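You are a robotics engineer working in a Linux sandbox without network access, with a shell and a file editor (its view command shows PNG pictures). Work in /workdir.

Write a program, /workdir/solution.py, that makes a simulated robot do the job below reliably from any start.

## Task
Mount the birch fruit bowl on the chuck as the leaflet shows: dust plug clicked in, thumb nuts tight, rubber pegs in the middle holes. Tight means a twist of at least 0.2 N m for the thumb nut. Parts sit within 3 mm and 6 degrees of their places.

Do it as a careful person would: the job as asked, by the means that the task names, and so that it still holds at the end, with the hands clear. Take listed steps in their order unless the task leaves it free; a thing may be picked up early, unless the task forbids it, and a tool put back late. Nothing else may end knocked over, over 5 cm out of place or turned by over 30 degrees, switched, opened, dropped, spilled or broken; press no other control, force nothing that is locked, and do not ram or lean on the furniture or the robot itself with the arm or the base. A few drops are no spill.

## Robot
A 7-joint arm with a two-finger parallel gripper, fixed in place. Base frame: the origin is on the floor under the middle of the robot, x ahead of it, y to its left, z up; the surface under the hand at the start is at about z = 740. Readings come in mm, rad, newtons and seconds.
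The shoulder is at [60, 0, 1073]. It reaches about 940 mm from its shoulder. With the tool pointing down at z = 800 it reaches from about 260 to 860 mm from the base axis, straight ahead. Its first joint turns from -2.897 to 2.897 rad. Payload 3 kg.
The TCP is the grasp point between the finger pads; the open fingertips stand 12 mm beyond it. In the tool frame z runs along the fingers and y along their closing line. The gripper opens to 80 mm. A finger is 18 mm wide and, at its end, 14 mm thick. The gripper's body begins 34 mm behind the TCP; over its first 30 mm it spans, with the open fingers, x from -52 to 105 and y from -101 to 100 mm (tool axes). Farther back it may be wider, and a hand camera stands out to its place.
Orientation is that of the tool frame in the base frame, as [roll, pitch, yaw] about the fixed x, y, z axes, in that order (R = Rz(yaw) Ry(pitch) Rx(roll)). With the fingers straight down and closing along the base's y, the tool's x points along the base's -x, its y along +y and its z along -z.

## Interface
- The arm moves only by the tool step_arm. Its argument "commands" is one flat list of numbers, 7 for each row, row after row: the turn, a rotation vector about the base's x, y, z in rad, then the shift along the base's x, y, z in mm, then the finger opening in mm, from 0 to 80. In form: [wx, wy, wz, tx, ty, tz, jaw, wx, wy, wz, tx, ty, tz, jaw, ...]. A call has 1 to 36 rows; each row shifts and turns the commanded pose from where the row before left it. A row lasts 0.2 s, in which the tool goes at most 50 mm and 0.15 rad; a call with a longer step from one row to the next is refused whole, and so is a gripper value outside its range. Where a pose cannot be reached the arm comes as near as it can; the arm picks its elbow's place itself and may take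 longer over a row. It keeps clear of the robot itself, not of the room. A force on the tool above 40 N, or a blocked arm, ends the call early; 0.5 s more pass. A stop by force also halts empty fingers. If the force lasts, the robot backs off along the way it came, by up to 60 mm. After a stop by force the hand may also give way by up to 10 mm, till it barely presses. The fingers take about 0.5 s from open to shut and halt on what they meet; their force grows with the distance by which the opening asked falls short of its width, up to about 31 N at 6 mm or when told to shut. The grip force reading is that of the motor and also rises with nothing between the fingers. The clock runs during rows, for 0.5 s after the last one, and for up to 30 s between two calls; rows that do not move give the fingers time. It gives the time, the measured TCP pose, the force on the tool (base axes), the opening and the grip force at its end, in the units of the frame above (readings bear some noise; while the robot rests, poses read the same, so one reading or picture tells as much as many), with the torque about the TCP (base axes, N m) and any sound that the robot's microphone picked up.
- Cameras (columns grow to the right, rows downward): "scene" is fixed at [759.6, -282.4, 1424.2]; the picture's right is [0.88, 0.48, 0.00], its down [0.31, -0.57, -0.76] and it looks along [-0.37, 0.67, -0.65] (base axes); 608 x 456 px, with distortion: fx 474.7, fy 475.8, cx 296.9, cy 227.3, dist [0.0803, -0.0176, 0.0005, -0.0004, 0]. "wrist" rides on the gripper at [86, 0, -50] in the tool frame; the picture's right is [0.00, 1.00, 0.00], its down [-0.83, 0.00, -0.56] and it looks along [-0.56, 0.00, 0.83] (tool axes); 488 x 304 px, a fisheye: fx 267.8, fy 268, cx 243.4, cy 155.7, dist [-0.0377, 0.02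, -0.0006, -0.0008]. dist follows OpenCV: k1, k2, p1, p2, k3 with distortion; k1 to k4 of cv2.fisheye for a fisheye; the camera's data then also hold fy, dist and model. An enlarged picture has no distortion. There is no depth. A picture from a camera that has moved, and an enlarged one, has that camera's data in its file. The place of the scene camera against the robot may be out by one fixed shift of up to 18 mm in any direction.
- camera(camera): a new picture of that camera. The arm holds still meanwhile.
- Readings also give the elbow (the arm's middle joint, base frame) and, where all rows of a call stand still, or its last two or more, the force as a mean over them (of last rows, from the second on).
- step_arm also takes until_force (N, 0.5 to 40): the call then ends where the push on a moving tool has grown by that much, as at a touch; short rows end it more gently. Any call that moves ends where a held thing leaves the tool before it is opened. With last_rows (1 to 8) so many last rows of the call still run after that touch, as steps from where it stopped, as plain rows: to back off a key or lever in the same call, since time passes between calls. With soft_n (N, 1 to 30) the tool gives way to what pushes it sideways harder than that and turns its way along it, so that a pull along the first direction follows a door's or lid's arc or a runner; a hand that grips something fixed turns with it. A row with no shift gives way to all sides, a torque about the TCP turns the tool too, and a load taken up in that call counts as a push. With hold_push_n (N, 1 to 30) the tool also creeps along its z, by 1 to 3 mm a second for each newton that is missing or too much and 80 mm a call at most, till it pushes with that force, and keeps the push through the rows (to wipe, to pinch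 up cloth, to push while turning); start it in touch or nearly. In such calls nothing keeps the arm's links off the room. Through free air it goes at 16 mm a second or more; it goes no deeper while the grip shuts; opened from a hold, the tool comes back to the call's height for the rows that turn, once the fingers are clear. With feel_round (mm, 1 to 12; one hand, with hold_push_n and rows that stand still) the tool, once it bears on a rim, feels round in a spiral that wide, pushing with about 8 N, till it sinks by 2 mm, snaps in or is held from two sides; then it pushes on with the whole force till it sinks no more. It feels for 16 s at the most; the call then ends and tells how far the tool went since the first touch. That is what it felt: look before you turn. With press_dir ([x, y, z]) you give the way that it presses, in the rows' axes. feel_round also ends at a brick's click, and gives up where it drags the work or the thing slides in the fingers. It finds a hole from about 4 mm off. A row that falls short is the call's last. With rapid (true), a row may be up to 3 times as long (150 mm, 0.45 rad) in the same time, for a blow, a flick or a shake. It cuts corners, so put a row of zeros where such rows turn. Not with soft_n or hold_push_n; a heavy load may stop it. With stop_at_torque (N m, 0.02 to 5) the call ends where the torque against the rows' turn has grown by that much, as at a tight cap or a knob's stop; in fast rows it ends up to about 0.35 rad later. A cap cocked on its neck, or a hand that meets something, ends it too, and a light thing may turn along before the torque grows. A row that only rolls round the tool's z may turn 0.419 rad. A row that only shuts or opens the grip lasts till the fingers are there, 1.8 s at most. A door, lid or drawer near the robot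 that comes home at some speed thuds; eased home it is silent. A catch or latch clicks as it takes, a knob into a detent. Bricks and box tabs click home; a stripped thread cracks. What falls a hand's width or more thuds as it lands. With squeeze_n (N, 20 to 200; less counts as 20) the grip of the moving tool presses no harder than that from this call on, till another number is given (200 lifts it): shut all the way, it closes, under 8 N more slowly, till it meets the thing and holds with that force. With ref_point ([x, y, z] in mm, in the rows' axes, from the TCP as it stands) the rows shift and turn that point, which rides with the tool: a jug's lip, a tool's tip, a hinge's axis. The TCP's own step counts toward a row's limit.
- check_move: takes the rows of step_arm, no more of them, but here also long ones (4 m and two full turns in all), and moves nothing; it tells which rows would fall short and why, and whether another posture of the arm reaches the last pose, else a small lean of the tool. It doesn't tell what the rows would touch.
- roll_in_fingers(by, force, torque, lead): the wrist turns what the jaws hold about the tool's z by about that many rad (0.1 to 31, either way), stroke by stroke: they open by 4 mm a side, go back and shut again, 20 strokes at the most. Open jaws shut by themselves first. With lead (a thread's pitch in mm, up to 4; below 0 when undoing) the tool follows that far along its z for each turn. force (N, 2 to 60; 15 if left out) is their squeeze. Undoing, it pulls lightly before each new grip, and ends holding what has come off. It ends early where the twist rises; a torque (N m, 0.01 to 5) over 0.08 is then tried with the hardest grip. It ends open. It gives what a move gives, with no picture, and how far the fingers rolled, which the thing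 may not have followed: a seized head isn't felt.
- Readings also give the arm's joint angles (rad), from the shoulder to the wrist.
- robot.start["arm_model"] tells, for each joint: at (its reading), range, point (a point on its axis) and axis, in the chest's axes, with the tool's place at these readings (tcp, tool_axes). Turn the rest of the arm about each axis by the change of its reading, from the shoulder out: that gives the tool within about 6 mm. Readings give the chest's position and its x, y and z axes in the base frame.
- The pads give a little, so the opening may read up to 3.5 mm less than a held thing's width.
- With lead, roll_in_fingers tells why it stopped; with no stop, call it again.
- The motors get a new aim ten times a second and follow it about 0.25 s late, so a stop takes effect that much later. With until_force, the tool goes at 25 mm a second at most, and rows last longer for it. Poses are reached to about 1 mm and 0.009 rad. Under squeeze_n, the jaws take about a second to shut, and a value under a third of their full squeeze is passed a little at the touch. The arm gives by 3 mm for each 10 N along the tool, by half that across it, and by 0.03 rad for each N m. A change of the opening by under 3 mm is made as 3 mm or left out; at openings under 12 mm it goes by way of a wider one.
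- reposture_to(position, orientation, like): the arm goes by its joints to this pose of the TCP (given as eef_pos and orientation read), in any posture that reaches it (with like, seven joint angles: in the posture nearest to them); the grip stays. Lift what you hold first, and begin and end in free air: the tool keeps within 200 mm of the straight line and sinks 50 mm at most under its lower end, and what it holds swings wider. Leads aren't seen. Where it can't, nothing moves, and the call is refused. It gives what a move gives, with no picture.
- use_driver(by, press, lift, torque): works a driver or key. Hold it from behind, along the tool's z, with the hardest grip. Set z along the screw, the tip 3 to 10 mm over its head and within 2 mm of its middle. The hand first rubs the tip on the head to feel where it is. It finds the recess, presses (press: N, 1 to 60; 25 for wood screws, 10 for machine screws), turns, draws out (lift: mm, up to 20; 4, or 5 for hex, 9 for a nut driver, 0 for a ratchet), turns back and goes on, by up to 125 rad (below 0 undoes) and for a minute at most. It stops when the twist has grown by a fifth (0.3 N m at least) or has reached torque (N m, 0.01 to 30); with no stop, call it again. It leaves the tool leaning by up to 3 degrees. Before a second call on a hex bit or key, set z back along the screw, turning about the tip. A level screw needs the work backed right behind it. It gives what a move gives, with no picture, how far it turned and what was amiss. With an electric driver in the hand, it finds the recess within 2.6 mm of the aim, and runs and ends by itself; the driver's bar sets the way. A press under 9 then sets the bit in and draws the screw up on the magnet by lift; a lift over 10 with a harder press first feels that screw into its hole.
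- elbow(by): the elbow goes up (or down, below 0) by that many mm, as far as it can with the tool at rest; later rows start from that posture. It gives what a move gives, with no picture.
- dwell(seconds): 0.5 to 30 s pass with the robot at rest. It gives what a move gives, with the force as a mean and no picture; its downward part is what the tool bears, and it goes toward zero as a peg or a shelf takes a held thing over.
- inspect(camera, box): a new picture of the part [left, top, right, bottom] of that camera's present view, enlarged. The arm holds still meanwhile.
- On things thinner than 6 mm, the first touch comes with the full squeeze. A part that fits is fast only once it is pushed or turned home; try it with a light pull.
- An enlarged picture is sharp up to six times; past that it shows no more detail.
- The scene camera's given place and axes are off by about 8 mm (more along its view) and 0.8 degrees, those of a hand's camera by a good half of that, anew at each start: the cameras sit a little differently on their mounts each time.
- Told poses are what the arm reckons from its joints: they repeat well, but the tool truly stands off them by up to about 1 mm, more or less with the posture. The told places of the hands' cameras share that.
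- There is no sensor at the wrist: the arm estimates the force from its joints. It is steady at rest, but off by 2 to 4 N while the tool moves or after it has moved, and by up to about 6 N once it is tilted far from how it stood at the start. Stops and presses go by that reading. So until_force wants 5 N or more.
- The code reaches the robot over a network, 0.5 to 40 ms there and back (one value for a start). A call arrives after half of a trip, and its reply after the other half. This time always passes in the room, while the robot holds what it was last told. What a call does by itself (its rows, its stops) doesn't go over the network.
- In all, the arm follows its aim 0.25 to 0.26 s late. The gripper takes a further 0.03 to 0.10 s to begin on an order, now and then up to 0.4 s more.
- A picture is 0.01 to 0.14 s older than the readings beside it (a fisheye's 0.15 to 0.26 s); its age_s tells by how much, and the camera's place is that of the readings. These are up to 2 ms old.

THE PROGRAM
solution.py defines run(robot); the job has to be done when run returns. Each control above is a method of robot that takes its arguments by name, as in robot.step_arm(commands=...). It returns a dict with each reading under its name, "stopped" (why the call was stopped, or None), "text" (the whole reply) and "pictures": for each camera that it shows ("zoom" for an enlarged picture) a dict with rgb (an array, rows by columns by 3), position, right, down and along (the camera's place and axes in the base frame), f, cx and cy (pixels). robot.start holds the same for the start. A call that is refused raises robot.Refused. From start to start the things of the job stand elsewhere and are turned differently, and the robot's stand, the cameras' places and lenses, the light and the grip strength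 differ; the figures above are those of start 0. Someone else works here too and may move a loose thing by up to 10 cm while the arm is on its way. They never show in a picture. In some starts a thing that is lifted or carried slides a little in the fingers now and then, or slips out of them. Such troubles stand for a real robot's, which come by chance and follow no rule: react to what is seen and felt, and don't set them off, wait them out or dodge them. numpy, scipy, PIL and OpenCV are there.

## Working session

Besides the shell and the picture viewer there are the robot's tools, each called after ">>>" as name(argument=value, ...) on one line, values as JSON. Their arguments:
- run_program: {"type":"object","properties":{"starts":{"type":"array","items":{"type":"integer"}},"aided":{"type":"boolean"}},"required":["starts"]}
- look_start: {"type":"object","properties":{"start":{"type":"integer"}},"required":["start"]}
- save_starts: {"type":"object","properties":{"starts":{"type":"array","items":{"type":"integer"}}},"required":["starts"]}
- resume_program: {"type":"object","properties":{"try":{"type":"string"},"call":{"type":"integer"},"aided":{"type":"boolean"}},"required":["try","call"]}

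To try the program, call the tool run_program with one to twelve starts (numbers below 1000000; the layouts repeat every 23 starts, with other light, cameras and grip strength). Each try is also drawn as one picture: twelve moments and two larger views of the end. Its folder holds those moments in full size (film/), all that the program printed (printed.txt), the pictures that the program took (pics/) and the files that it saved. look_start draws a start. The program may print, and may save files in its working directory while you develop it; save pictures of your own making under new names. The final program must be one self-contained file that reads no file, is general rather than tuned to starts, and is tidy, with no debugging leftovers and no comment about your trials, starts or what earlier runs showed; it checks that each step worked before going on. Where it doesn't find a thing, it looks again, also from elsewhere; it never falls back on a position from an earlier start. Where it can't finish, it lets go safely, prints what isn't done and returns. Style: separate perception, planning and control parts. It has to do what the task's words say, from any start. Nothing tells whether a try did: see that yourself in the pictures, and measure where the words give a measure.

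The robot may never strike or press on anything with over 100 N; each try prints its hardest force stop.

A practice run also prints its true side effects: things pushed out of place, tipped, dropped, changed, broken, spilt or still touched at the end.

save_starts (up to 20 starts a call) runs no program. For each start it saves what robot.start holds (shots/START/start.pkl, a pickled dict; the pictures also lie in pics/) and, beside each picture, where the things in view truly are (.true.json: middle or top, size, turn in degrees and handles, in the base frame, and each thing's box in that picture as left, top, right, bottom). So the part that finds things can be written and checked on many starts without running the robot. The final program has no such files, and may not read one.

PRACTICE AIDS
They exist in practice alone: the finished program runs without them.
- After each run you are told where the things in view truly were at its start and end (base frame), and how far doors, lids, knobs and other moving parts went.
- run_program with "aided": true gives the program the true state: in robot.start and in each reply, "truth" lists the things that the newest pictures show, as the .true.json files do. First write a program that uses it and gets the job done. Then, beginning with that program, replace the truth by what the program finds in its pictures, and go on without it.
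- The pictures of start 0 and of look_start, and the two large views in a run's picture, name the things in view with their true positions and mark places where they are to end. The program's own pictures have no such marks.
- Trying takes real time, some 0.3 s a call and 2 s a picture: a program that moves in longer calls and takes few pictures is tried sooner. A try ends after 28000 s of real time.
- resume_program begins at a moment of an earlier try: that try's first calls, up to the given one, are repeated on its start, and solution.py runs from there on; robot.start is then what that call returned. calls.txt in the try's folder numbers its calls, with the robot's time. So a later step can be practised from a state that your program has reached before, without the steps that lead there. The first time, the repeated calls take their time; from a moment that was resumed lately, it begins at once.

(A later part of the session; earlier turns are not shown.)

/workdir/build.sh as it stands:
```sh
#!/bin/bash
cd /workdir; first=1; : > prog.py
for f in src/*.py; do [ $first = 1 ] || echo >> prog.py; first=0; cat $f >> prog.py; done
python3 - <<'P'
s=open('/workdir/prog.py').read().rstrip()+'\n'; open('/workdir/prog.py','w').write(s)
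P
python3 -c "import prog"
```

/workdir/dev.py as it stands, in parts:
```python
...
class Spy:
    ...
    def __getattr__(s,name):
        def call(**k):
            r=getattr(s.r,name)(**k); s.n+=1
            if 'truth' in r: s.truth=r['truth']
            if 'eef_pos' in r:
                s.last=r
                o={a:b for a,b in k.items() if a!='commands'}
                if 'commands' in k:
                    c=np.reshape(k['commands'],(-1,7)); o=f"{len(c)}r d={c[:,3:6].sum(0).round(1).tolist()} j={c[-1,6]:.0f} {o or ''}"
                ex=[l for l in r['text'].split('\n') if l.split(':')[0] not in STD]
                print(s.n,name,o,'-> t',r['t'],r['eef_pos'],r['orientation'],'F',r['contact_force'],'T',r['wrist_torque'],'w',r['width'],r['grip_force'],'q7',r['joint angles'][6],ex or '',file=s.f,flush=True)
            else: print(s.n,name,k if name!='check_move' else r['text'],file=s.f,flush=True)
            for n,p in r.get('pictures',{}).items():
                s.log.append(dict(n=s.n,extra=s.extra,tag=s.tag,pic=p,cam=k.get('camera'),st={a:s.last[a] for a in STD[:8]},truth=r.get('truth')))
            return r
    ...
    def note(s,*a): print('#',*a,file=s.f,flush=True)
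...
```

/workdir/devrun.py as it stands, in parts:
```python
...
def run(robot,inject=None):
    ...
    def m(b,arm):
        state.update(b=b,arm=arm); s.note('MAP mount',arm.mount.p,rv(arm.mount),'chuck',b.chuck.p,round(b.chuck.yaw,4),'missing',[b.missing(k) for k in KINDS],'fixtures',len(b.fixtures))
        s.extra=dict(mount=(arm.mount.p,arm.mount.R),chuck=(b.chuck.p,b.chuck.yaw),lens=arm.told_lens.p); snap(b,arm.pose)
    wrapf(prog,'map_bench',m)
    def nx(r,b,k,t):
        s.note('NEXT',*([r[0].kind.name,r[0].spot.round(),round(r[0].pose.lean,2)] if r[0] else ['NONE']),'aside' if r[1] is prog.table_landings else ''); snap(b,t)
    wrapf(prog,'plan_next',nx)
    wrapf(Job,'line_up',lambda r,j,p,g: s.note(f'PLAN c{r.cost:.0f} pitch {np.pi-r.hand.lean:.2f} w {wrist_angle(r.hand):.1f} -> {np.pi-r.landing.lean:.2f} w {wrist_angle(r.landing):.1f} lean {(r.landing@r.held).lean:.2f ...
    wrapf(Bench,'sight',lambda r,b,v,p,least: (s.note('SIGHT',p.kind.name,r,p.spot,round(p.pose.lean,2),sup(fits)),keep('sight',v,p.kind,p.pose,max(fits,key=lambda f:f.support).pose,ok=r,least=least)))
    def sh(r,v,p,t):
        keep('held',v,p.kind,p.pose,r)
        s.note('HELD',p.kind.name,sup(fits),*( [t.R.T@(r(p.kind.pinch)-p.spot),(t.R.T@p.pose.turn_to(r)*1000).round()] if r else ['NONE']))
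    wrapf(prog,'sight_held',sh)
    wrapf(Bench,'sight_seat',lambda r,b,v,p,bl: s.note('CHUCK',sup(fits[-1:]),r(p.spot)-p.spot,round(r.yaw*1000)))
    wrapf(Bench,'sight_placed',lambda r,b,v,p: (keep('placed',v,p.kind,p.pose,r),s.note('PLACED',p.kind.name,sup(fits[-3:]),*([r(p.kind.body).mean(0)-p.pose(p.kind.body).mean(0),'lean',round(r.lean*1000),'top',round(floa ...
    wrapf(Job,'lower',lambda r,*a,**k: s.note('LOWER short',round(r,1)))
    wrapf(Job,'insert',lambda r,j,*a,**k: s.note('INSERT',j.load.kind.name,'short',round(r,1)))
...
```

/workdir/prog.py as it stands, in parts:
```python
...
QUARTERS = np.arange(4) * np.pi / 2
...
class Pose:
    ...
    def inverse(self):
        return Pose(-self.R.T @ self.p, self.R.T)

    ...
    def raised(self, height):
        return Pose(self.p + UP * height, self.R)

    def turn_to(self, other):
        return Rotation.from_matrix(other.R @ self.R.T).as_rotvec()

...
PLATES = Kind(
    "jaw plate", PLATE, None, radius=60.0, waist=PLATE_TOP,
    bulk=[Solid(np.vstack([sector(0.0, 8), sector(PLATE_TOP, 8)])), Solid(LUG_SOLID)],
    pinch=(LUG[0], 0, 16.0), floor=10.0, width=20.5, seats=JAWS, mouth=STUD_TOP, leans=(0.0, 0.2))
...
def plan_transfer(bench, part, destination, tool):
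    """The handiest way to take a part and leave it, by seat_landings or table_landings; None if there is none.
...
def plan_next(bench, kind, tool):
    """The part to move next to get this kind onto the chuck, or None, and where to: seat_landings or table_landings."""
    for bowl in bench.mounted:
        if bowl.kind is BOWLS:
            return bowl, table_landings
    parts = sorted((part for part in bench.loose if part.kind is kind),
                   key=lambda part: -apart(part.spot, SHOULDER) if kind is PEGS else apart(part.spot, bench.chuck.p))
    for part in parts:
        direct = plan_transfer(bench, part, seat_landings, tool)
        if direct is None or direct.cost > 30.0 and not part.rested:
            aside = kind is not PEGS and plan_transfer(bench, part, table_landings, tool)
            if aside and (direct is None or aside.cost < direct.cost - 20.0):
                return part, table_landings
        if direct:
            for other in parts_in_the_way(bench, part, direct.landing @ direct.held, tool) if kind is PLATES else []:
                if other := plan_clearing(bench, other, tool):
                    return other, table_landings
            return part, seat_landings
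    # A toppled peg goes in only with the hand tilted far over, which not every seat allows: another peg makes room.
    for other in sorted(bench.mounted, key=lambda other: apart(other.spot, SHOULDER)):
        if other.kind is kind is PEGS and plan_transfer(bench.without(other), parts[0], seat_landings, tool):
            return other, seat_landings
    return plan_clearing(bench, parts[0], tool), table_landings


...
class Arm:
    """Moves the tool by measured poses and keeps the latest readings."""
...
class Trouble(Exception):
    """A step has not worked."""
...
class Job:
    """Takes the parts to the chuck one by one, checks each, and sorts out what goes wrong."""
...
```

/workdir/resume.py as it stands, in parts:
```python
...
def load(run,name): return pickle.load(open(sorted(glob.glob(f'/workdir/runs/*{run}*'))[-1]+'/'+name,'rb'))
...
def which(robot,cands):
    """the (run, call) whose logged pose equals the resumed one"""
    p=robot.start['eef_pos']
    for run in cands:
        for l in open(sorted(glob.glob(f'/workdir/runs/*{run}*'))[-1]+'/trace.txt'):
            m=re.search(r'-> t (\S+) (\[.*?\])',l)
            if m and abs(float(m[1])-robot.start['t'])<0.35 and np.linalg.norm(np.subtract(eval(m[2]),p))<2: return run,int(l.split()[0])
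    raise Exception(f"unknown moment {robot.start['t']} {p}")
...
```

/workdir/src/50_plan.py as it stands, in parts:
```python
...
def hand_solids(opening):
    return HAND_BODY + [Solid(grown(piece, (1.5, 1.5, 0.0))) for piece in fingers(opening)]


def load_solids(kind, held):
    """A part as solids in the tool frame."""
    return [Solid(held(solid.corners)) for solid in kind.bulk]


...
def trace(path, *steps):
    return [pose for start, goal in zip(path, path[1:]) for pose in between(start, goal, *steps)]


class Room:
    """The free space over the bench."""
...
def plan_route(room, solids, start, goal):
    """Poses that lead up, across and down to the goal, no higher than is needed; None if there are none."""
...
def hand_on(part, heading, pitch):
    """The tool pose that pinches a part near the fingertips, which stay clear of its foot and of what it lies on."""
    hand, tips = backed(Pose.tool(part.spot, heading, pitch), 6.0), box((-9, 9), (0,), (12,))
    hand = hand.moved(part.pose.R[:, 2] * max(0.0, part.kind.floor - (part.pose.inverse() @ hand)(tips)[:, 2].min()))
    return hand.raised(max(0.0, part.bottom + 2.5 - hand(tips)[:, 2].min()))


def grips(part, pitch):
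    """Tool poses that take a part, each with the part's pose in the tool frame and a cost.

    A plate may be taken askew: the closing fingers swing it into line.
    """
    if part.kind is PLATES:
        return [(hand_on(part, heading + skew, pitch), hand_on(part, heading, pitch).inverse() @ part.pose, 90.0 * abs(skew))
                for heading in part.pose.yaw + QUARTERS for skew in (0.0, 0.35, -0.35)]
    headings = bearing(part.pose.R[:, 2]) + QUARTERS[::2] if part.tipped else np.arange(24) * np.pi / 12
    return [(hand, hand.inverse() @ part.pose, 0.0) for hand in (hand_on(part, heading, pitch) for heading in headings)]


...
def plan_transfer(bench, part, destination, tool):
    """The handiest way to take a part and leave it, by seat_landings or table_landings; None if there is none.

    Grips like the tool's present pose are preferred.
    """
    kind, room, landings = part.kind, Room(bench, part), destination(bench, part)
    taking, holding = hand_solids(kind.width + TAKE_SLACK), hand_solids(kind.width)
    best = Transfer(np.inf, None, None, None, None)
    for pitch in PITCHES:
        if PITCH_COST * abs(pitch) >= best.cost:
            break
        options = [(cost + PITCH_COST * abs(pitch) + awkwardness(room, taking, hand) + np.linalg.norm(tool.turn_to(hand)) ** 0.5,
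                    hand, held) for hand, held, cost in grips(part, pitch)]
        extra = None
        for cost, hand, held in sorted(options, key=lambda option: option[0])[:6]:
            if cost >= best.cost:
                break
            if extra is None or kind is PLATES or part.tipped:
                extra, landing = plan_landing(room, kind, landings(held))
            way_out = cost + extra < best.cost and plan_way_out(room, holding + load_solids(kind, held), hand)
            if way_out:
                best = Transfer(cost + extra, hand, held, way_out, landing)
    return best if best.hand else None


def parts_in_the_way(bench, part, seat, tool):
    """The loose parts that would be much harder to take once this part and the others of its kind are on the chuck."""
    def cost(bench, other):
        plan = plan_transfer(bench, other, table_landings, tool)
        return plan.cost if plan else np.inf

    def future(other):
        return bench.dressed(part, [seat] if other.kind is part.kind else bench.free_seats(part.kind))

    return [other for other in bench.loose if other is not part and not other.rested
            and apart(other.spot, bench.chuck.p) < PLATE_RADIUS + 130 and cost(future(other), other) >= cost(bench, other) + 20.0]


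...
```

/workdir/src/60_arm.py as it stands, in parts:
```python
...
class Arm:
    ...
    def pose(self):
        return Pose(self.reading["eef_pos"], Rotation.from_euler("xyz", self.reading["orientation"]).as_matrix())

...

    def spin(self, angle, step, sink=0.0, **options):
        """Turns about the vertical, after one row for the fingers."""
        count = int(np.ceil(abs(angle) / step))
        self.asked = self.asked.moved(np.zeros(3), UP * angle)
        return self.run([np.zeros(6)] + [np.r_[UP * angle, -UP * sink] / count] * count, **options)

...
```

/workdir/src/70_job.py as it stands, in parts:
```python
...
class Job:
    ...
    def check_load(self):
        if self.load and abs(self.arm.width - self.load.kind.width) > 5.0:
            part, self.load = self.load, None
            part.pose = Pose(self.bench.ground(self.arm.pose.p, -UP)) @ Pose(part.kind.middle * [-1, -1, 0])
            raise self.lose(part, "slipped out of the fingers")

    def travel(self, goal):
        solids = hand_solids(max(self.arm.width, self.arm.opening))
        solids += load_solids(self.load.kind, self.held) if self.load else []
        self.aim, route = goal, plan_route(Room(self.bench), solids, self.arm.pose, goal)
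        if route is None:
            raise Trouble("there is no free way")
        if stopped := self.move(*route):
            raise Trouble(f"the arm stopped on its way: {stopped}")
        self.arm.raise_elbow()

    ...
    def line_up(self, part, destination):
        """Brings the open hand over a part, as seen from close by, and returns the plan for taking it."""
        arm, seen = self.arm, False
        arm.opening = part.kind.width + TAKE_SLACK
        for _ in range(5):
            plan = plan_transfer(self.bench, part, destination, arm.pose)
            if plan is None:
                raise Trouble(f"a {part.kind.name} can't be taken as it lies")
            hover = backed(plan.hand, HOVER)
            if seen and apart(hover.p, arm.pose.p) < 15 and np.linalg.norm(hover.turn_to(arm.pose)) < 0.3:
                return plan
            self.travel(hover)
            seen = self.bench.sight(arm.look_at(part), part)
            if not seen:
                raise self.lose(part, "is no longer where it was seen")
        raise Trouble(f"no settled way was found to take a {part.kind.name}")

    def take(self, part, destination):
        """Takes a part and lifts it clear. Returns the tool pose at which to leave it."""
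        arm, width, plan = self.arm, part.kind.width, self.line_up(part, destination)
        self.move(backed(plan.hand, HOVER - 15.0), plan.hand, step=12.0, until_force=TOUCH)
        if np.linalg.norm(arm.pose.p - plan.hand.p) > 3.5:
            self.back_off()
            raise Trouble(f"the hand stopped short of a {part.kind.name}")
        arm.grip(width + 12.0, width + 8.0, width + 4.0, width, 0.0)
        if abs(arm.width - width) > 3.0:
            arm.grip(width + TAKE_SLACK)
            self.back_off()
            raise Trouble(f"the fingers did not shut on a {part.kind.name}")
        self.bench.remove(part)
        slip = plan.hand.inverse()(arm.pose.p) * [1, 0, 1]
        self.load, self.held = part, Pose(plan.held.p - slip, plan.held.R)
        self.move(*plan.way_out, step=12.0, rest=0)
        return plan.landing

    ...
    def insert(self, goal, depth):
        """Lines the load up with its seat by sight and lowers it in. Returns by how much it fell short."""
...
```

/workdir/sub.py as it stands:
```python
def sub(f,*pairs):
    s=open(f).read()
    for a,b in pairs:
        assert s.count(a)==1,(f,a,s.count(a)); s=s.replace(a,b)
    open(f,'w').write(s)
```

View /workdir/tmp/m.png

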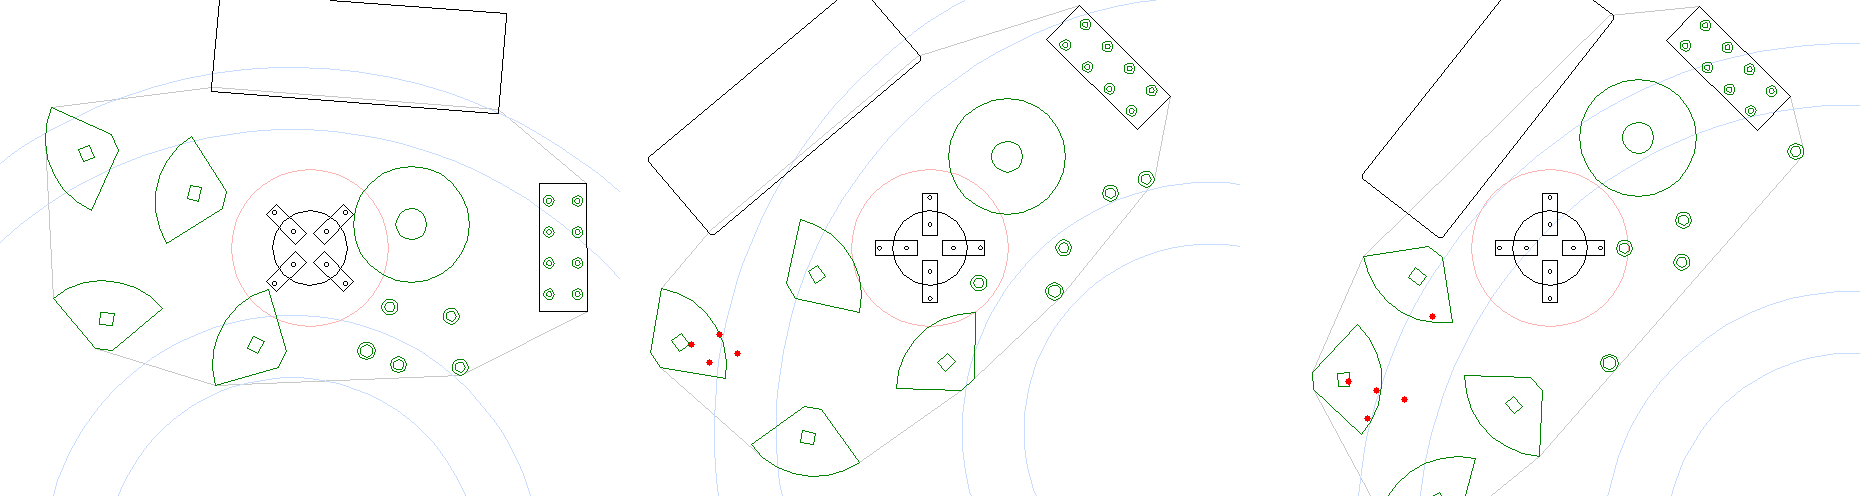

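```bash
cd /workdir && cat > tmp/e1.py <<'E'
import sys; sys.path.insert(0,'/workdir')
from sub import sub
sub('src/50_plan.py',
('''def grips(part, pitch):
    """Tool poses that take a part, each with the part's pose in the tool frame and a cost.

    A plate may be taken askew: the closing fingers swing it into line.
    """
    if part.kind is PLATES:
        return [(hand_on(part, heading + skew, pitch), hand_on(part, heading, pitch).inverse() @ part.pose, 90.0 * abs(skew))
                for heading in part.pose.yaw + QUARTERS for skew in (0.0, 0.35, -0.35)]
''','''def grips(part, pitch, rough):
    """Tool poses that take a part, each with the part's pose in the tool frame and a cost.

    For a rough move a plate may be taken askew: the closing fingers swing it more or less into line.
    """
    if part.kind is PLATES:
        return [(hand_on(part, heading + skew, pitch), hand_on(part, heading, pitch).inverse() @ part.pose, 120.0 * abs(skew))
                for heading in part.pose.yaw + QUARTERS for skew in ((0.0, 0.35, -0.35) if rough else (0.0,))]
'''),
("hand, held) for hand, held, cost in grips(part, pitch)]","hand, held) for hand, held, cost in grips(part, pitch, destination is table_landings)]"))
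sub('src/60_arm.py',
('''    def spin(self, angle''','''    def can_follow(self, *goals):
        """Whether the arm, from its present posture, gets through these poses with no joint coming to its end."""
        poses = [self.pose, *trace([self.pose, *goals], np.inf, 0.5)]
        rows = [np.r_[a.turn_to(b), b.p - a.p, self.opening] for a, b in zip(poses, poses[1:])]
        return "at its end" not in self.robot.check_move(commands=np.ravel(rows[:36]).tolist())["text"]

    def spin(self, angle'''))
sub('src/70_job.py',
('''        if self.load and abs(self.arm.width - self.load.kind.width) > 5.0:''','''        if self.load and self.arm.width < self.load.kind.width - 5.0:'''),
('''    def travel(self, goal):
''','''    def travel(self, goal, onward=()):
        """Goes to a pose by a free route, if the arm can follow that and then go on through the onward poses."""
'''),
('''            raise Trouble("there is no free way")
''','''            raise Trouble("there is no free way")
        if not self.arm.can_follow(*route, *onward):
            raise Trouble("a joint of the arm would come to its end on the way")
'''),
('''            self.travel(hover)
''','''            self.travel(hover, onward=[plan.hand, *plan.way_out, *plan_carry(self.bench, part, plan)])
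'''),
('''        if abs(arm.width - width) > 3.0:
''','''        if not -3.0 < arm.width - width < (8.0 if destination is table_landings else 3.0):
'''))
sub('src/50_plan.py',
('''def parts_in_the_way(''','''def plan_carry(bench, part, plan):
    """The poses by which a transfer goes on from its way out to over its landing."""
    solids = hand_solids(part.kind.width) + load_solids(part.kind, plan.held)
    return plan_route(Room(bench, part), solids, plan.way_out[-1], plan.landing.raised(30.0)) or []


def parts_in_the_way('''))
sub('devrun.py',
("lambda r,b,v,p,least: (s.note('SIGHT'","lambda r,b,v,p,any_lie=True: (s.note('SIGHT'"),(",ok=r,least=least)",",ok=r,any_lie=any_lie)"))
sub('dev.py',("else: print(s.n,name,k if name!='check_move' else r['text'],file=s.f,flush=True)","else: print(s.n,name,k if name!='check_move' else f\"{len(k['commands'])//7}r \"+r['text'],file=s.f,flush=True)"))
E
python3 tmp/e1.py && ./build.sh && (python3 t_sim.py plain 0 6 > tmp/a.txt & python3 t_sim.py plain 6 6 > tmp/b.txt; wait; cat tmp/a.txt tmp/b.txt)
```

```text
0 69 ok  nut*:2 25s
1 79 ok  nut*:40B nut*:11 35s
2 70 ok  nut*:1 20s
3 71 ok  nut*:53B nut*:2 plate:27 85s
4 72 ok  nut*:28 plate*:29 34s
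5 73 ok  nut*:11 plate:65B 100s
6 74 ok  nut*:62B nut*:58 plate*:3 32s
7 75 ok  nut*:20 nut*:10 42s
8 76 ok  plate*:14 nut*:33 plate:40 peg:43 peg:26 35s
9 77 ok  35s
10 78 ok  plug:41B plate:31 61s
11 80 ok  nut*:47B plate:33 plate*SKEW:68 69s
```

```bash
cd /workdir && cat > tmp/e1.py <<'E'
import sys; sys.path.insert(0,'/workdir')
from sub import sub
sub('src/50_plan.py',
('''    for part in parts:
        direct = plan_transfer(bench, part, seat_landings, tool)
''','''    for bearable, part in itertools.product((50.0, np.inf), parts):
        direct = plan_transfer(bench, part, seat_landings, tool)
'''),
('''        if direct:
            for other in parts_in''','''        if direct and direct.cost < bearable:
            for other in parts_in'''))
E
python3 tmp/e1.py && ./build.sh && cp prog.py solution.py && python3 t_sim.py plain 5 1
```

```text
5 73 ok  nut*:11 plate*:5 67s
```

>>> run_program(starts=[73,80])

```text
start 73: the program ran to its end; ended at 1042 s after 566 calls; force stops 0; side effects: none; picture: runs/038_start73/film.png
truly, at the start (base frame, mm): jaw plate middle [416.0, 62.0, 750.0], turned 61.0 degrees; jaw plate middle [659.0, 161.0, 750.0], turned 77.0 degrees; jaw plate middle [718.0, 334.0, 750.0], turned 111.0 degrees; jaw plate middle [462.0, 295.0, 750.0], turned -5.0 degrees; rubber peg middle [495.0, -415.0, 761.0], turned -90.0 degrees; rubber peg middle [495.0, -461.0, 761.0], turned -90.0 degrees; rubber peg middle [545.0, -415.0, 761.0], turned -90.0 degrees; rubber peg middle [545.0, -461.0, 761.0], turned -90.0 degrees; rubber peg middle [595.0, -415.0, 761.0], turned -90.0 degrees; rubber peg middle [595.0, -461.0, 761.0], turned -90.0 degrees; rubber peg middle [645.0, -415.0, 761.0], turned -90.0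 degrees; rubber peg middle [645.0, -461.0, 761.0], turned -90.0 degrees; birch fruit bowl middle [609.0, -194.0, 772.0], turned -87.0 degrees; dust plug middle [404.0, -121.0, 753.0], turned -46.0 degrees; thumb nut middle [382.0, -173.0, 752.0], turned -90.0 degrees; thumb nut middle [474.0, -159.0, 752.0], turned -95.0 degrees
truly, at the end (base frame, mm): jaw plate middle [620.0, 20.0, 832.0], turned 45.0 degrees; jaw plate middle [620.0, -80.0, 832.0], turned -45.0 degrees; jaw plate middle [520.0, 20.0, 832.0], turned 135.0 degrees; jaw plate middle [520.0, -80.0, 832.0], turned -136.0 degrees; rubber peg middle [474.0, 9.0, 836.0], turned -68.0 degrees; rubber peg middle [475.0, -69.0, 836.0], turned -135.0 degrees; rubber peg middle [531.0, 65.0, 836.0], turned -44.0 degrees; rubber peg middle [530.0, -125.0, 836.0], turned -136.0 degrees; rubber peg middle [610.0, 66.0, 836.0], turned -45.0 degrees; rubber peg middle [609.0, -125.0, 836.0], turned -42.0 degrees; rubber peg middle [665.0, 9.0, 836.0], turned -55.0 degrees; rubber peg middle [665.0, -70.0, 836.0], turned -45.0 degrees; birch fruit bowl middle [570.0, -30.0, 862.0], turned -20.0 degrees
The bowl is mounted.

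start 80: the program ran to its end; ended at 1027 s after 583 calls; force stops 0; side effects: none; picture: runs/038_start80/film.png
truly, at the start (base frame, mm): jaw plate middle [175.0, 430.0, 750.0], turned 44.0 degrees; jaw plate middle [317.0, 626.0, 750.0], turned -58.0 degrees; jaw plate middle [204.0, 847.0, 750.0], turned -55.0 degrees; jaw plate middle [44.0, 650.0, 750.0], turned 170.0 degrees; rubber peg middle [573.0, 127.0, 761.0], turned -45.0 degrees; rubber peg middle [605.0, 95.0, 761.0], turned -45.0 degrees; rubber peg middle [608.0, 163.0, 761.0], turned -45.0 degrees; rubber peg middle [641.0, 130.0, 761.0], turned -45.0 degrees; rubber peg middle [643.0, 198.0, 761.0], turned -45.0 degrees; rubber peg middle [676.0, 165.0, 761.0], turned -45.0 degrees; rubber peg middle [679.0, 233.0, 761.0], turned -45.0 degrees; rubber peg middle [711.0, 201.0, 761.0], turned -45.0 degrees; birch fruit bowl middle [502.0, 328.0, 772.0], turned -57.0 degrees; dust plug middle [284.0, 252.0, 753.0], turned -27.0 degrees; thumb nut middle [298.0, 374.0, 752.0], turned -104.0 degrees; thumb nut middle [353.0, 237.0, 752.0], turned 161.0 degrees
truly, at the end (base frame, mm): jaw plate middle [354.0, 523.0, 832.0], turned 89.0 degrees; jaw plate middle [424.0, 453.0, 832.0], turned 0.0 degrees; jaw plate middle [354.0, 382.0, 832.0], turned -89.0 degrees; jaw plate middle [283.0, 453.0, 832.0], turned 180.0 degrees; rubber peg middle [314.0, 356.0, 836.0], turned 0.0 degrees; rubber peg middle [258.0, 413.0, 836.0], turned 45.0 degrees; rubber peg middle [393.0, 357.0, 836.0], turned -89.0 degrees; rubber peg middle [258.0, 492.0, 836.0], turned -45.0 degrees; rubber peg middle [449.0, 413.0, 836.0], turned -45.0 degrees; rubber peg middle [314.0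, 548.0, 836.0], turned 45.0 degrees; rubber peg middle [449.0, 493.0, 836.0], turned -43.0 degrees; rubber peg middle [394.0, 547.0, 836.0], turned 22.0 degrees; birch fruit bowl middle [355.0, 452.0, 862.0], turned -103.0 degrees; chuck leaflet middle [603.0, 687.0, 873.0], turned -50.0 degrees
Trouble: a jaw plate is no longer where it was seen.
The bowl is mounted.
```

View /workdir/runs/038_start73/film.png

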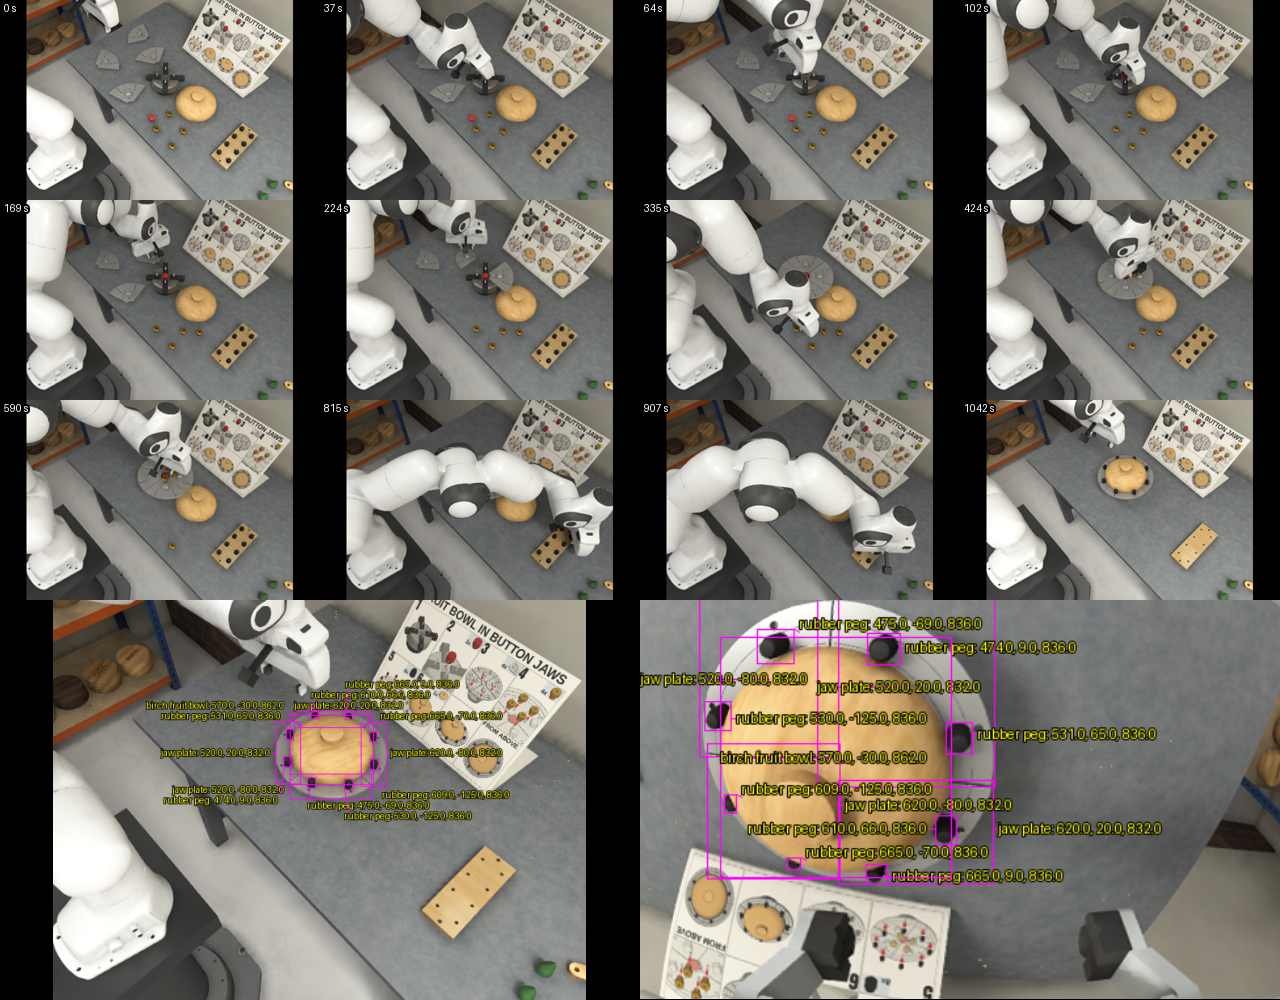

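```bash
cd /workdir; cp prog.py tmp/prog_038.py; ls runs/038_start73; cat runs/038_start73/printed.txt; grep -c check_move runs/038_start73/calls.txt
```

```text
calls.txt
film
film.png
pics
printed.txt
solution.py
The bowl is mounted.
49
```

```bash
cd /workdir && for f in runs/*/trace.txt; do grep -H "left the tool" $f | sed -E 's/ T \[[^]]*\]//; s/runs\///; s/\/trace.txt//' | cut -c1-210; done; grep -l "slipped" runs/*/printed.txt; echo; grep -c . runs/*/printed.txt | wc -l; for f in runs/0[23]*/printed.txt; do grep -H Trouble $f | cut -c6-110; done | sed -E 's/\/printed.txt//' | awk '!s[$0]++' | head -50
```

```text
019_start24:67 step_arm 10r d=[8.0, -95.0, 2.4] j=0  -> t 120.9 [545.6, 178.2, 799.7] [-3.142, 0.016, -2.201] F [-0.2, -0.8, 1.4] w 0.0 33.1 q7 -0.457 ['stopped in row 4: the held thing left the tool; the comma
024_start48:183 step_arm 13r d=[48.0, 254.8, 106.2] j=0  -> t 402.2 [340.1, 271.3, 876.5] [-3.136, 0.0, -2.093] F [1.2, 2.6, 0.4] w 0.0 17.9 q7 -0.3 ['stopped in row 4: the held thing left the tool; the command
024_start50:132 step_arm 16r d=[-195.6, -311.3, 107.3] j=0  -> t 302.7 [719.0, 328.1, 887.4] [3.14, 0.007, -1.216] F [-0.3, 1.1, -2.3] w 0.0 31.6 q7 -1.365 ['stops so far: 1, the hardest at 40 N', 'stopped in r
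032_start72:121 step_arm 10r d=[32.9, -126.5, 17.2] j=0  -> t 206.8 [419.4, 242.5, 839.8] [-3.14, 0.313, -1.906] F [-1.2, -0.7, 1.0] w 0.0 32.1 q7 -1.649 ['stopped in row 5: the held thing left the tool; the co
032_start72:394 step_arm 16r d=[173.9, -219.9, 107.1] j=0  -> t 866.2 [314.7, 673.3, 881.5] [3.138, -0.007, -1.95] F [-1.4, -2.9, 3.0] w 0.0 33.9 q7 0.072 ['stopped in row 4: the held thing left the tool; the c
032_start72:1002 step_arm 4r d=[-0.1, 0.2, 29.9] j=0  -> t 2307.6 [359.2, 452.8, 873.0] [3.138, 0.005, -0.01] F [-0.2, -0.3, 1.1] w 0.0 34.2 q7 -2.053 ['stopped in row 4: the held thing left the tool; the comma
runs/019_start24/printed.txt
runs/024_start48/printed.txt
runs/024_start50/printed.txt
runs/032_start72/printed.txt

73
031_start69:[504] Trouble: a rubber peg has been knocked askew.
032_start71:[564] Trouble: a rubber peg is not in its place.
032_start72:[121] Trouble: a thumb nut slipped out of the fingers.
032_start72:[394] Trouble: a jaw plate slipped out of the fingers.
032_start72:[1002] Trouble: a jaw plate slipped out of the fingers.
032_start73:[109] Trouble: the fingers did not shut on a jaw plate.
032_start73:[115] Trouble: the arm stopped on its way: out of reach.
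032_start73:[115] Trouble: there is no free place on the table.
032_start75:[69] Trouble: a dust plug is no longer where it was seen.
038_start80:Trouble: a jaw plate is no longer where it was seen.
```

```bash
cd /workdir && cat > ex_drop.py <<'E'
"""dev: full job with drops injected early in some carries"""
import sys; sys.path.insert(0,'/workdir')
import devrun, numpy as np
def injector(pick):
    def inject(prog,s):
        rng=np.random.default_rng(int(abs(np.sum(s.start['pictures']['scene']['position']))*10))
        plan=pick(prog,rng); s.note('DROPS',[(k.name,n) for k,n in plan]); count={}; armed=[False]
        take,run=prog.Job.take,prog.Arm.run
        def t(j,part,dest):
            r=take(j,part,dest); count[part.kind]=count.get(part.kind,0)+1; armed[0]=(part.kind,count[part.kind]) in plan; return r
        def r(a,steps,openings=None,**o):
            if armed[0] and len(steps)>6:
                armed[0]=False; k=int(rng.integers(2,5)); w=a.width
                run(a,steps[:k+2],[0.0]*k+[min(80,w+10)]*2); s.note('DROPPED at',a.pose.p); run(a,[np.zeros(6)]*4); return 'dropped'
            return run(a,steps,openings,**o)
        prog.Job.take,prog.Arm.run=t,r
    return inject
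def pick(p,rng):
    return [(p.PLUGS,1) if rng.uniform()<0.35 else (p.NUTS,int(rng.integers(1,5))),(p.PEGS,int(rng.integers(1,9))),(p.BOWLS,1) if rng.uniform()<0.3 else (p.PLATES,int(rng.integers(1,5)))]
def run(robot): devrun.run(robot,injector(pick))
E
cat > solution.py <<'E'
import sys; sys.path.insert(0,"/workdir")
from ex_drop import run
E
```

```text
(no output)
```

>>> run_program(starts=[92,93,94,97,99,101], aided=true)

```text
start 92: the program ran to its end; ended at 1392 s after 711 calls; force stops 0; side effects: none; picture: runs/039_start92/film.png
truly, at the start (base frame, mm): jaw plate middle [215.0, 478.0, 750.0], turned 142.0 degrees; jaw plate middle [372.0, 646.0, 750.0], turned 118.0 degrees; jaw plate middle [245.0, 802.0, 750.0], turned -105.0 degrees; jaw plate middle [80.0, 637.0, 750.0], turned -83.0 degrees; rubber peg middle [643.0, 127.0, 761.0], turned -45.0 degrees; rubber peg middle [676.0, 95.0, 761.0], turned -45.0 degrees; rubber peg middle [679.0, 163.0, 761.0], turned -45.0 degrees; rubber peg middle [711.0, 130.0, 761.0], turned -45.0 degrees; rubber peg middle [714.0, 198.0, 761.0], turned -45.0 degrees; rubber peg middle [747.0, 165.0, 761.0], turned -45.0 degrees; rubber peg middle [750.0, 233.0, 761.0], turned -45.0 degrees; rubber peg middle [782.0, 201.0, 761.0], turned -45.0 degrees; birch fruit bowl middle [607.0, 319.0, 772.0], turned -24.0 degrees; dust plug middle [306.0, 394.0, 753.0], turned -93.0 degrees; thumb nut middle [368.0, 302.0, 752.0], turned -28.0 degrees; thumb nut middle [405.0, 209.0, 752.0], turned -158.0 degrees
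truly, at the end (base frame, mm): jaw plate middle [495.0, 453.0, 832.0], turned 1.0 degrees; jaw plate middle [424.0, 523.0, 832.0], turned 91.0 degrees; jaw plate middle [424.0, 382.0, 832.0], turned -90.0 degrees; jaw plate middle [354.0, 452.0, 832.0], turned 180.0 degrees; rubber peg middle [384.0, 356.0, 836.0], turned 0.0 degrees; rubber peg middle [463.0, 357.0, 836.0], turned 45.0 degrees; rubber peg middle [631.0, 208.0, 753.0], turned -53.0 degrees; rubber peg middle [329.0, 492.0, 836.0], turned -45.0 degrees; rubber peg middle [520.0, 413.0, 836.0], turned -45.0 degrees; rubber peg middle [384.0, 547.0, 836.0], turned 45.0 degrees; rubber peg middle [520.0, 492.0, 836.0], turned 0.0 degrees; rubber peg middle [463.0, 548.0, 836.0], turned 26.0 degrees; birch fruit bowl middle [495.0, 208.0, 772.0], turned -106.0 degrees; dust plug middle [424.0, 453.0, 820.0], turned -3.0 degrees; thumb nut middle [462.0, 453.0, 842.0], turned 46.0 degrees; thumb nut middle [424.0, 491.0, 843.0], turned -149.0 degrees
[163] Trouble: a thumb nut slipped out of the fingers.
[170] Trouble: a jaw plate is no longer where it was seen.
[197] Trouble: a jaw plate slipped out of the fingers.
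[211] Trouble: a jaw plate slipped out of the fingers.
[282] Trouble: a thumb nut did not stay where it was set down.
[353] Trouble: a thumb nut slipped out of the fingers.
[622] Trouble: a rubber peg slipped out of the fingers.
[649] Trouble: a rubber peg is no longer where it was seen.
[701] Trouble: a joint of the arm would come to its end on the way.
[702] Trouble: a joint of the arm would come to its end on the way.
[703] Trouble: a joint of the arm would come to its end on the way.
[704] Trouble: a joint of the arm would come to its end on the way.
[705] Trouble: a joint of the arm would come to its end on the way.
[706] Trouble: a joint of the arm would come to its end on the way.
[707] Trouble: a joint of the arm would come to its end on the way.
[708] Trouble: a joint of the arm would come to its end on the way.
[708] Stopped: too many tries have failed. Not done: rubber peg, fruit bowl.

start 93: the program ran to its end; ended at 713 s after 401 calls; force stops 0; side effects: none; picture: runs/039_start93/film.png
truly, at the start (base frame, mm): jaw plate middle [263.0, 417.0, 750.0], turned 162.0 degrees; jaw plate middle [432.0, 568.0, 750.0], turned -40.0 degrees; jaw plate middle [312.0, 725.0, 750.0], turned 32.0 degrees; jaw plate middle [147.0, 581.0, 750.0], turned -30.0 degrees; rubber peg middle [714.0, 57.0, 761.0], turned -45.0 degrees; rubber peg middle [747.0, 24.0, 761.0], turned -45.0 degrees; rubber peg middle [750.0, 92.0, 761.0], turned -45.0 degrees; rubber peg middle [782.0, 59.0, 761.0], turned -45.0 degrees; rubber peg middle [785.0, 127.0, 761.0], turned -45.0 degrees; rubber peg middle [817.0, 95.0, 761.0], turned -45.0 degrees; rubber peg middle [820.0, 163.0, 761.0], turned -45.0 degrees; rubber peg middle [853.0, 130.0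, 761.0], turned -45.0 degrees; birch fruit bowl middle [705.0, 286.0, 772.0], turned -57.0 degrees; dust plug middle [369.0, 245.0, 753.0], turned -55.0 degrees; thumb nut middle [542.0, 216.0, 752.0], turned 103.0 degrees; thumb nut middle [594.0, 171.0, 752.0], turned -42.0 degrees
truly, at the end (base frame, mm): jaw plate middle [495.0, 452.0, 832.0], turned 91.0 degrees; jaw plate middle [565.0, 382.0, 832.0], turned 0.0 degrees; jaw plate middle [424.0, 382.0, 832.0], turned -180.0 degrees; jaw plate middle [495.0, 311.0, 832.0], turned -90.0 degrees; rubber peg middle [714.0, 57.0, 761.0], turned -45.0 degrees; rubber peg middle [747.0, 24.0, 761.0], turned -45.0 degrees; rubber peg middle [750.0, 92.0, 761.0], turned -45.0 degrees; rubber peg middle [782.0, 59.0, 761.0], turned -45.0 degrees; rubber peg middle [785.0, 127.0, 761.0], turned -45.0 degrees; rubber peg middle [817.0, 95.0, 761.0], turned -45.0 degrees; rubber peg middle [820.0, 163.0, 761.0], turned -45.0 degrees; rubber peg middle [853.0, 130.0, 761.0], turned -45.0 degrees; birch fruit bowl middle [705.0, 286.0, 772.0], turned -57.0 degrees; dust plug middle [495.0, 382.0, 820.0], turned -55.0 degrees; thumb nut middle [580.0, 282.0, 752.0], turned -166.0 degrees; thumb nut middle [533.0, 382.0, 842.0], turned -71.0 degrees
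[176] Trouble: a jaw plate slipped out of the fingers.
[226] Trouble: a thumb nut slipped out of the fingers.
[398] Trouble: no thumb nut can be taken where it is.
[398] Trouble: no thumb nut can be taken where it is.
[398] Trouble: no thumb nut can be taken where it is.
[398] Trouble: no thumb nut can be taken where it is.
[398] Trouble: no thumb nut can be taken where it is.
[398] Trouble: no thumb nut can be taken where it is.
[398] Trouble: no thumb nut can be taken where it is.
[398] Trouble: no thumb nut can be taken where it is.
[398] Stopped: too many tries have failed. Not done: thumb nut, rubber peg, fruit bowl.

start 94: the program ran to its end; ended at 1194 s after 666 calls; force stops 0; side effects: none; picture: runs/039_start94/film.png
truly, at the start (base frame, mm): jaw plate middle [223.0, 448.0, 750.0], turned -42.0 degrees; jaw plate middle [327.0, 734.0, 750.0], turned -132.0 degrees; jaw plate middle [143.0, 809.0, 750.0], turned -46.0 degrees; jaw plate middle [42.0, 640.0, 750.0], turned -111.0 degrees; rubber peg middle [608.0, 163.0, 761.0], turned -45.0 degrees; rubber peg middle [641.0, 130.0, 761.0], turned -45.0 degrees; rubber peg middle [643.0, 198.0, 761.0], turned -45.0 degrees; rubber peg middle [676.0, 165.0, 761.0], turned -45.0 degrees; rubber peg middle [679.0, 233.0, 761.0], turned -45.0 degrees; rubber peg middle [711.0, 201.0, 761.0], turned -45.0 degrees; rubber peg middle [714.0, 269.0, 761.0], turned -45.0 degrees; rubber peg middle [747.0, 236.0, 761.0], turned -45.0 degrees; birch fruit bowl middle [555.0, 443.0, 772.0], turned -21.0 degrees; dust plug middle [308.0, 365.0, 753.0], turned -45.0 degrees; thumb nut middle [401.0, 326.0, 752.0], turned -48.0 degrees; thumb nut middle [355.0, 394.0, 752.0], turned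 130.0 degrees
truly, at the end (base frame, mm): jaw plate middle [460.0, 488.0, 832.0], turned -1.0 degrees; jaw plate middle [389.0, 559.0, 832.0], turned 89.0 degrees; jaw plate middle [389.0, 417.0, 832.0], turned -89.0 degrees; jaw plate middle [318.0, 488.0, 832.0], turned 180.0 degrees; rubber peg middle [293.0, 448.0, 836.0], turned -23.0 degrees; rubber peg middle [350.0, 392.0, 836.0], turned -51.0 degrees; rubber peg middle [429.0, 393.0, 836.0], turned -44.0 degrees; rubber peg middle [294.0, 527.0, 836.0], turned -45.0 degrees; rubber peg middle [484.0, 448.0, 836.0], turned 0.0 degrees; rubber peg middle [350.0, 584.0, 836.0], turned 45.0 degrees; rubber peg middle [485.0, 527.0, 836.0], turned -47.0 degrees; rubber peg middle [429.0, 583.0, 836.0], turned 21.0 degrees; birch fruit bowl middle [389.0, 488.0, 862.0], turned 25.0 degrees; chuck leaflet middle [704.0, 648.0, 873.0], turned -41.0 degrees
[147] Trouble: a thumb nut slipped out of the fingers.
[169] Trouble: a jaw plate is no longer where it was seen.
[560] Trouble: a rubber peg slipped out of the fingers.
[626] Trouble: a fruit bowl slipped out of the fingers.
[663] The bowl is mounted.

start 97: the program ran to its end; ended at 777 s after 403 calls; force stops 0; side effects: none; picture: runs/039_start97/film.png
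truly, at the start (base frame, mm): jaw plate middle [252.0, 442.0, 750.0], turned 109.0 degrees; jaw plate middle [452.0, 535.0, 750.0], turned 36.0 degrees; jaw plate middle [287.0, 727.0, 750.0], turned 18.0 degrees; jaw plate middle [78.0, 563.0, 750.0], turned -174.0 degrees; rubber peg middle [643.0, 57.0, 761.0], turned -45.0 degrees; rubber peg middle [676.0, 24.0, 761.0], turned -45.0 degrees; rubber peg middle [679.0, 92.0, 761.0], turned -45.0 degrees; rubber peg middle [711.0, 59.0, 761.0], turned -45.0 degrees; rubber peg middle [714.0, 127.0, 761.0], turned -45.0 degrees; rubber peg middle [747.0, 95.0, 761.0], turned -45.0 degrees; rubber peg middle [750.0, 163.0, 761.0], turned -45.0 degrees; rubber peg middle [782.0, 130.0, 761.0], turned -45.0 degrees; birch fruit bowl middle [611.0, 236.0, 772.0], turned -48.0 degrees; dust plug middle [284.0, 295.0, 753.0], turned 92.0 degrees; thumb nut middle [402.0, 279.0, 752.0], turned -34.0 degrees; thumb nut middle [362.0, 335.0, 752.0], turned 34.0 degrees
truly, at the end (base frame, mm): jaw plate middle [353.0, 382.0, 832.0], turned 180.0 degrees; jaw plate middle [495.0, 382.0, 832.0], turned 0.0 degrees; jaw plate middle [424.0, 311.0, 832.0], turned -91.0 degrees; jaw plate middle [424.0, 452.0, 832.0], turned 91.0 degrees; rubber peg middle [643.0, 57.0, 761.0], turned -45.0 degrees; rubber peg middle [676.0, 24.0, 761.0], turned -45.0 degrees; rubber peg middle [679.0, 92.0, 761.0], turned -45.0 degrees; rubber peg middle [711.0, 59.0, 761.0], turned -45.0 degrees; rubber peg middle [714.0, 127.0, 761.0], turned -45.0 degrees; rubber peg middle [747.0, 95.0, 761.0], turned -45.0 degrees; rubber peg middle [750.0, 163.0, 761.0], turned -45.0 degrees; rubber peg middle [782.0, 130.0, 761.0], turned -45.0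 degrees; birch fruit bowl middle [611.0, 236.0, 772.0], turned -48.0 degrees; dust plug middle [424.0, 382.0, 820.0], turned 63.0 degrees; thumb nut middle [424.0, 420.0, 842.0], turned 122.0 degrees; thumb nut middle [386.0, 382.0, 842.0], turned -36.0 degrees
[90] Trouble: a dust plug is no longer where it was seen.
[127] Trouble: a thumb nut slipped out of the fingers.
[153] Trouble: a jaw plate slipped out of the fingers.
[339] Trouble: a thumb nut slipped out of the fingers.
[401] Trouble: no thumb nut can be taken where it is.
[401] Trouble: no thumb nut can be taken where it is.
[401] Trouble: no thumb nut can be taken where it is.
[401] Trouble: no thumb nut can be taken where it is.
[401] Trouble: no thumb nut can be taken where it is.
[401] Trouble: no thumb nut can be taken where it is.
[401] Trouble: no thumb nut can be taken where it is.
[401] Trouble: no thumb nut can be taken where it is.
[401] Stopped: too many tries have failed. Not done: thumb nut, rubber peg, fruit bowl.

start 99: the program ran to its end; ended at 1201 s after 666 calls; force stops 0; side effects: none; picture: runs/039_start99/film.png
truly, at the start (base frame, mm): jaw plate middle [274.0, 550.0, 750.0], turned 133.0 degrees; jaw plate middle [480.0, 704.0, 750.0], turned 143.0 degrees; jaw plate middle [320.0, 812.0, 750.0], turned -88.0 degrees; jaw plate middle [133.0, 673.0, 750.0], turned 31.0 degrees; rubber peg middle [750.0, 163.0, 761.0], turned -45.0 degrees; rubber peg middle [782.0, 130.0, 761.0], turned -45.0 degrees; rubber peg middle [785.0, 198.0, 761.0], turned -45.0 degrees; rubber peg middle [817.0, 165.0, 761.0], turned -45.0 degrees; rubber peg middle [820.0, 233.0, 761.0], turned -45.0 degrees; rubber peg middle [853.0, 201.0, 761.0], turned -45.0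 degrees; rubber peg middle [856.0, 269.0, 761.0], turned -45.0 degrees; rubber peg middle [888.0, 236.0, 761.0], turned -45.0 degrees; birch fruit bowl middle [705.0, 343.0, 772.0], turned -47.0 degrees; dust plug middle [345.0, 392.0, 753.0], turned -48.0 degrees; thumb nut middle [530.0, 367.0, 752.0], turned -39.0 degrees; thumb nut middle [507.0, 275.0, 752.0], turned 145.0 degrees
truly, at the end (base frame, mm): jaw plate middle [601.0, 488.0, 832.0], turned 0.0 degrees; jaw plate middle [530.0, 559.0, 832.0], turned 90.0 degrees; jaw plate middle [460.0, 488.0, 832.0], turned 180.0 degrees; jaw plate middle [530.0, 417.0, 832.0], turned -90.0 degrees; rubber peg middle [732.0, 185.0, 748.0], turned 175.0 degrees; rubber peg middle [570.0, 392.0, 836.0], turned -22.0 degrees; rubber peg middle [435.0, 527.0, 836.0], turned -45.0 degrees; rubber peg middle [626.0, 527.0, 836.0], turned 45.0 degrees; rubber peg middle [570.0, 584.0, 836.0], turned -45.0 degrees; rubber peg middle [625.0, 448.0, 836.0], turned 113.0 degrees; rubber peg middle [491.0, 584.0, 836.0], turned -90.0 degrees; birch fruit bowl middle [585.0, 243.0, 772.0], turned 85.0 degrees; dust plug middle [530.0, 488.0, 820.0], turned -70.0 degrees; thumb nut middle [492.0, 488.0, 842.0], turned 10.0 degrees; thumb nut middle [530.0, 526.0, 842.0], turned 120.0 degrees; thumb nut middle [568.0, 488.0, 842.0], turned 160.0 degrees
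[163] Trouble: a thumb nut slipped out of the fingers.
[183] Trouble: a thumb nut did not stay where it was set down.
[379] Trouble: a thumb nut did not stay where it was set down.
[633] Trouble: a rubber peg slipped out of the fingers.
[646] Trouble: a fruit bowl slipped out of the fingers.
[663] Trouble: no rubber peg can be taken where it is.
[663] Trouble: no rubber peg can be taken where it is.
[663] Trouble: no rubber peg can be taken where it is.
[663] Trouble: no rubber peg can be taken where it is.
[663] Trouble: no rubber peg can be taken where it is.
[663] Trouble: no rubber peg can be taken where it is.
[663] Stopped: too many tries have failed. Not done: rubber peg, fruit bowl.

start 101: the program ran to its end; ended at 154 s after 152 calls; force stops 0; side effects: none; picture: runs/039_start101/film.png
truly, at the start (base frame, mm): jaw plate middle [277.0, 467.0, 750.0], turned 52.0 degrees; jaw plate middle [447.0, 643.0, 750.0], turned -139.0 degrees; jaw plate middle [334.0, 791.0, 750.0], turned -56.0 degrees; jaw plate middle [147.0, 633.0, 750.0], turned -136.0 degrees; rubber peg middle [714.0, 127.0, 761.0], turned -45.0 degrees; rubber peg middle [747.0, 95.0, 761.0], turned -45.0 degrees; rubber peg middle [750.0, 163.0, 761.0], turned -45.0 degrees; rubber peg middle [782.0, 130.0, 761.0], turned -45.0 degrees; rubber peg middle [785.0, 198.0, 761.0], turned -45.0 degrees; rubber peg middle [817.0, 165.0, 761.0], turned -45.0 degrees; rubber peg middle [820.0, 233.0, 761.0], turned -45.0 degrees; rubber peg middle [853.0, 201.0, 761.0], turned -45.0 degrees; birch fruit bowl middle [618.0, 357.0, 772.0], turned -39.0 degrees; dust plug middle [416.0, 399.0, 753.0], turned 68.0 degrees; thumb nut middle [454.0, 247.0, 752.0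], turned -48.0 degrees; thumb nut middle [433.0, 206.0, 752.0], turned -52.0 degrees
truly, at the end (base frame, mm): jaw plate middle [277.0, 467.0, 750.0], turned 52.0 degrees; jaw plate middle [447.0, 643.0, 750.0], turned -139.0 degrees; jaw plate middle [334.0, 791.0, 750.0], turned -56.0 degrees; jaw plate middle [147.0, 633.0, 750.0], turned -136.0 degrees; rubber peg middle [714.0, 127.0, 761.0], turned -45.0 degrees; rubber peg middle [747.0, 95.0, 761.0], turned -45.0 degrees; rubber peg middle [750.0, 163.0, 761.0], turned -45.0 degrees; rubber peg middle [782.0, 130.0, 761.0], turned -45.0 degrees; rubber peg middle [785.0, 198.0, 761.0], turned -45.0 degrees; rubber peg middle [817.0, 165.0, 761.0], turned -45.0 degrees; rubber peg middle [820.0, 233.0, 761.0], turned -45.0 degrees; rubber peg middle [853.0, 201.0, 761.0], turned -45.0 degrees; birch fruit bowl middle [618.0, 357.0, 772.0], turned -39.0 degrees; dust plug middle [450.0, 344.0, 754.0], turned 22.0 degrees; thumb nut middle [454.0, 247.0, 752.0], turned -48.0 degrees; thumb nut middle [433.0, 206.0, 752.0], turned -52.0 degrees
[143] Trouble: a dust plug slipped out of the fingers.
[149] Trouble: no dust plug can be taken where it is.
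[149] Trouble: no dust plug can be taken where it is.
[149] Trouble: no dust plug can be taken where it is.
[149] Trouble: no dust plug can be taken where it is.
[149] Trouble: no dust plug can be taken where it is.
[149] Trouble: no dust plug can be taken where it is.
[149] Trouble: no dust plug can be taken where it is.
[149] Stopped: too many tries have failed. Not done: dust plug, jaw plate, thumb nut, rubber peg, fruit bowl.
```

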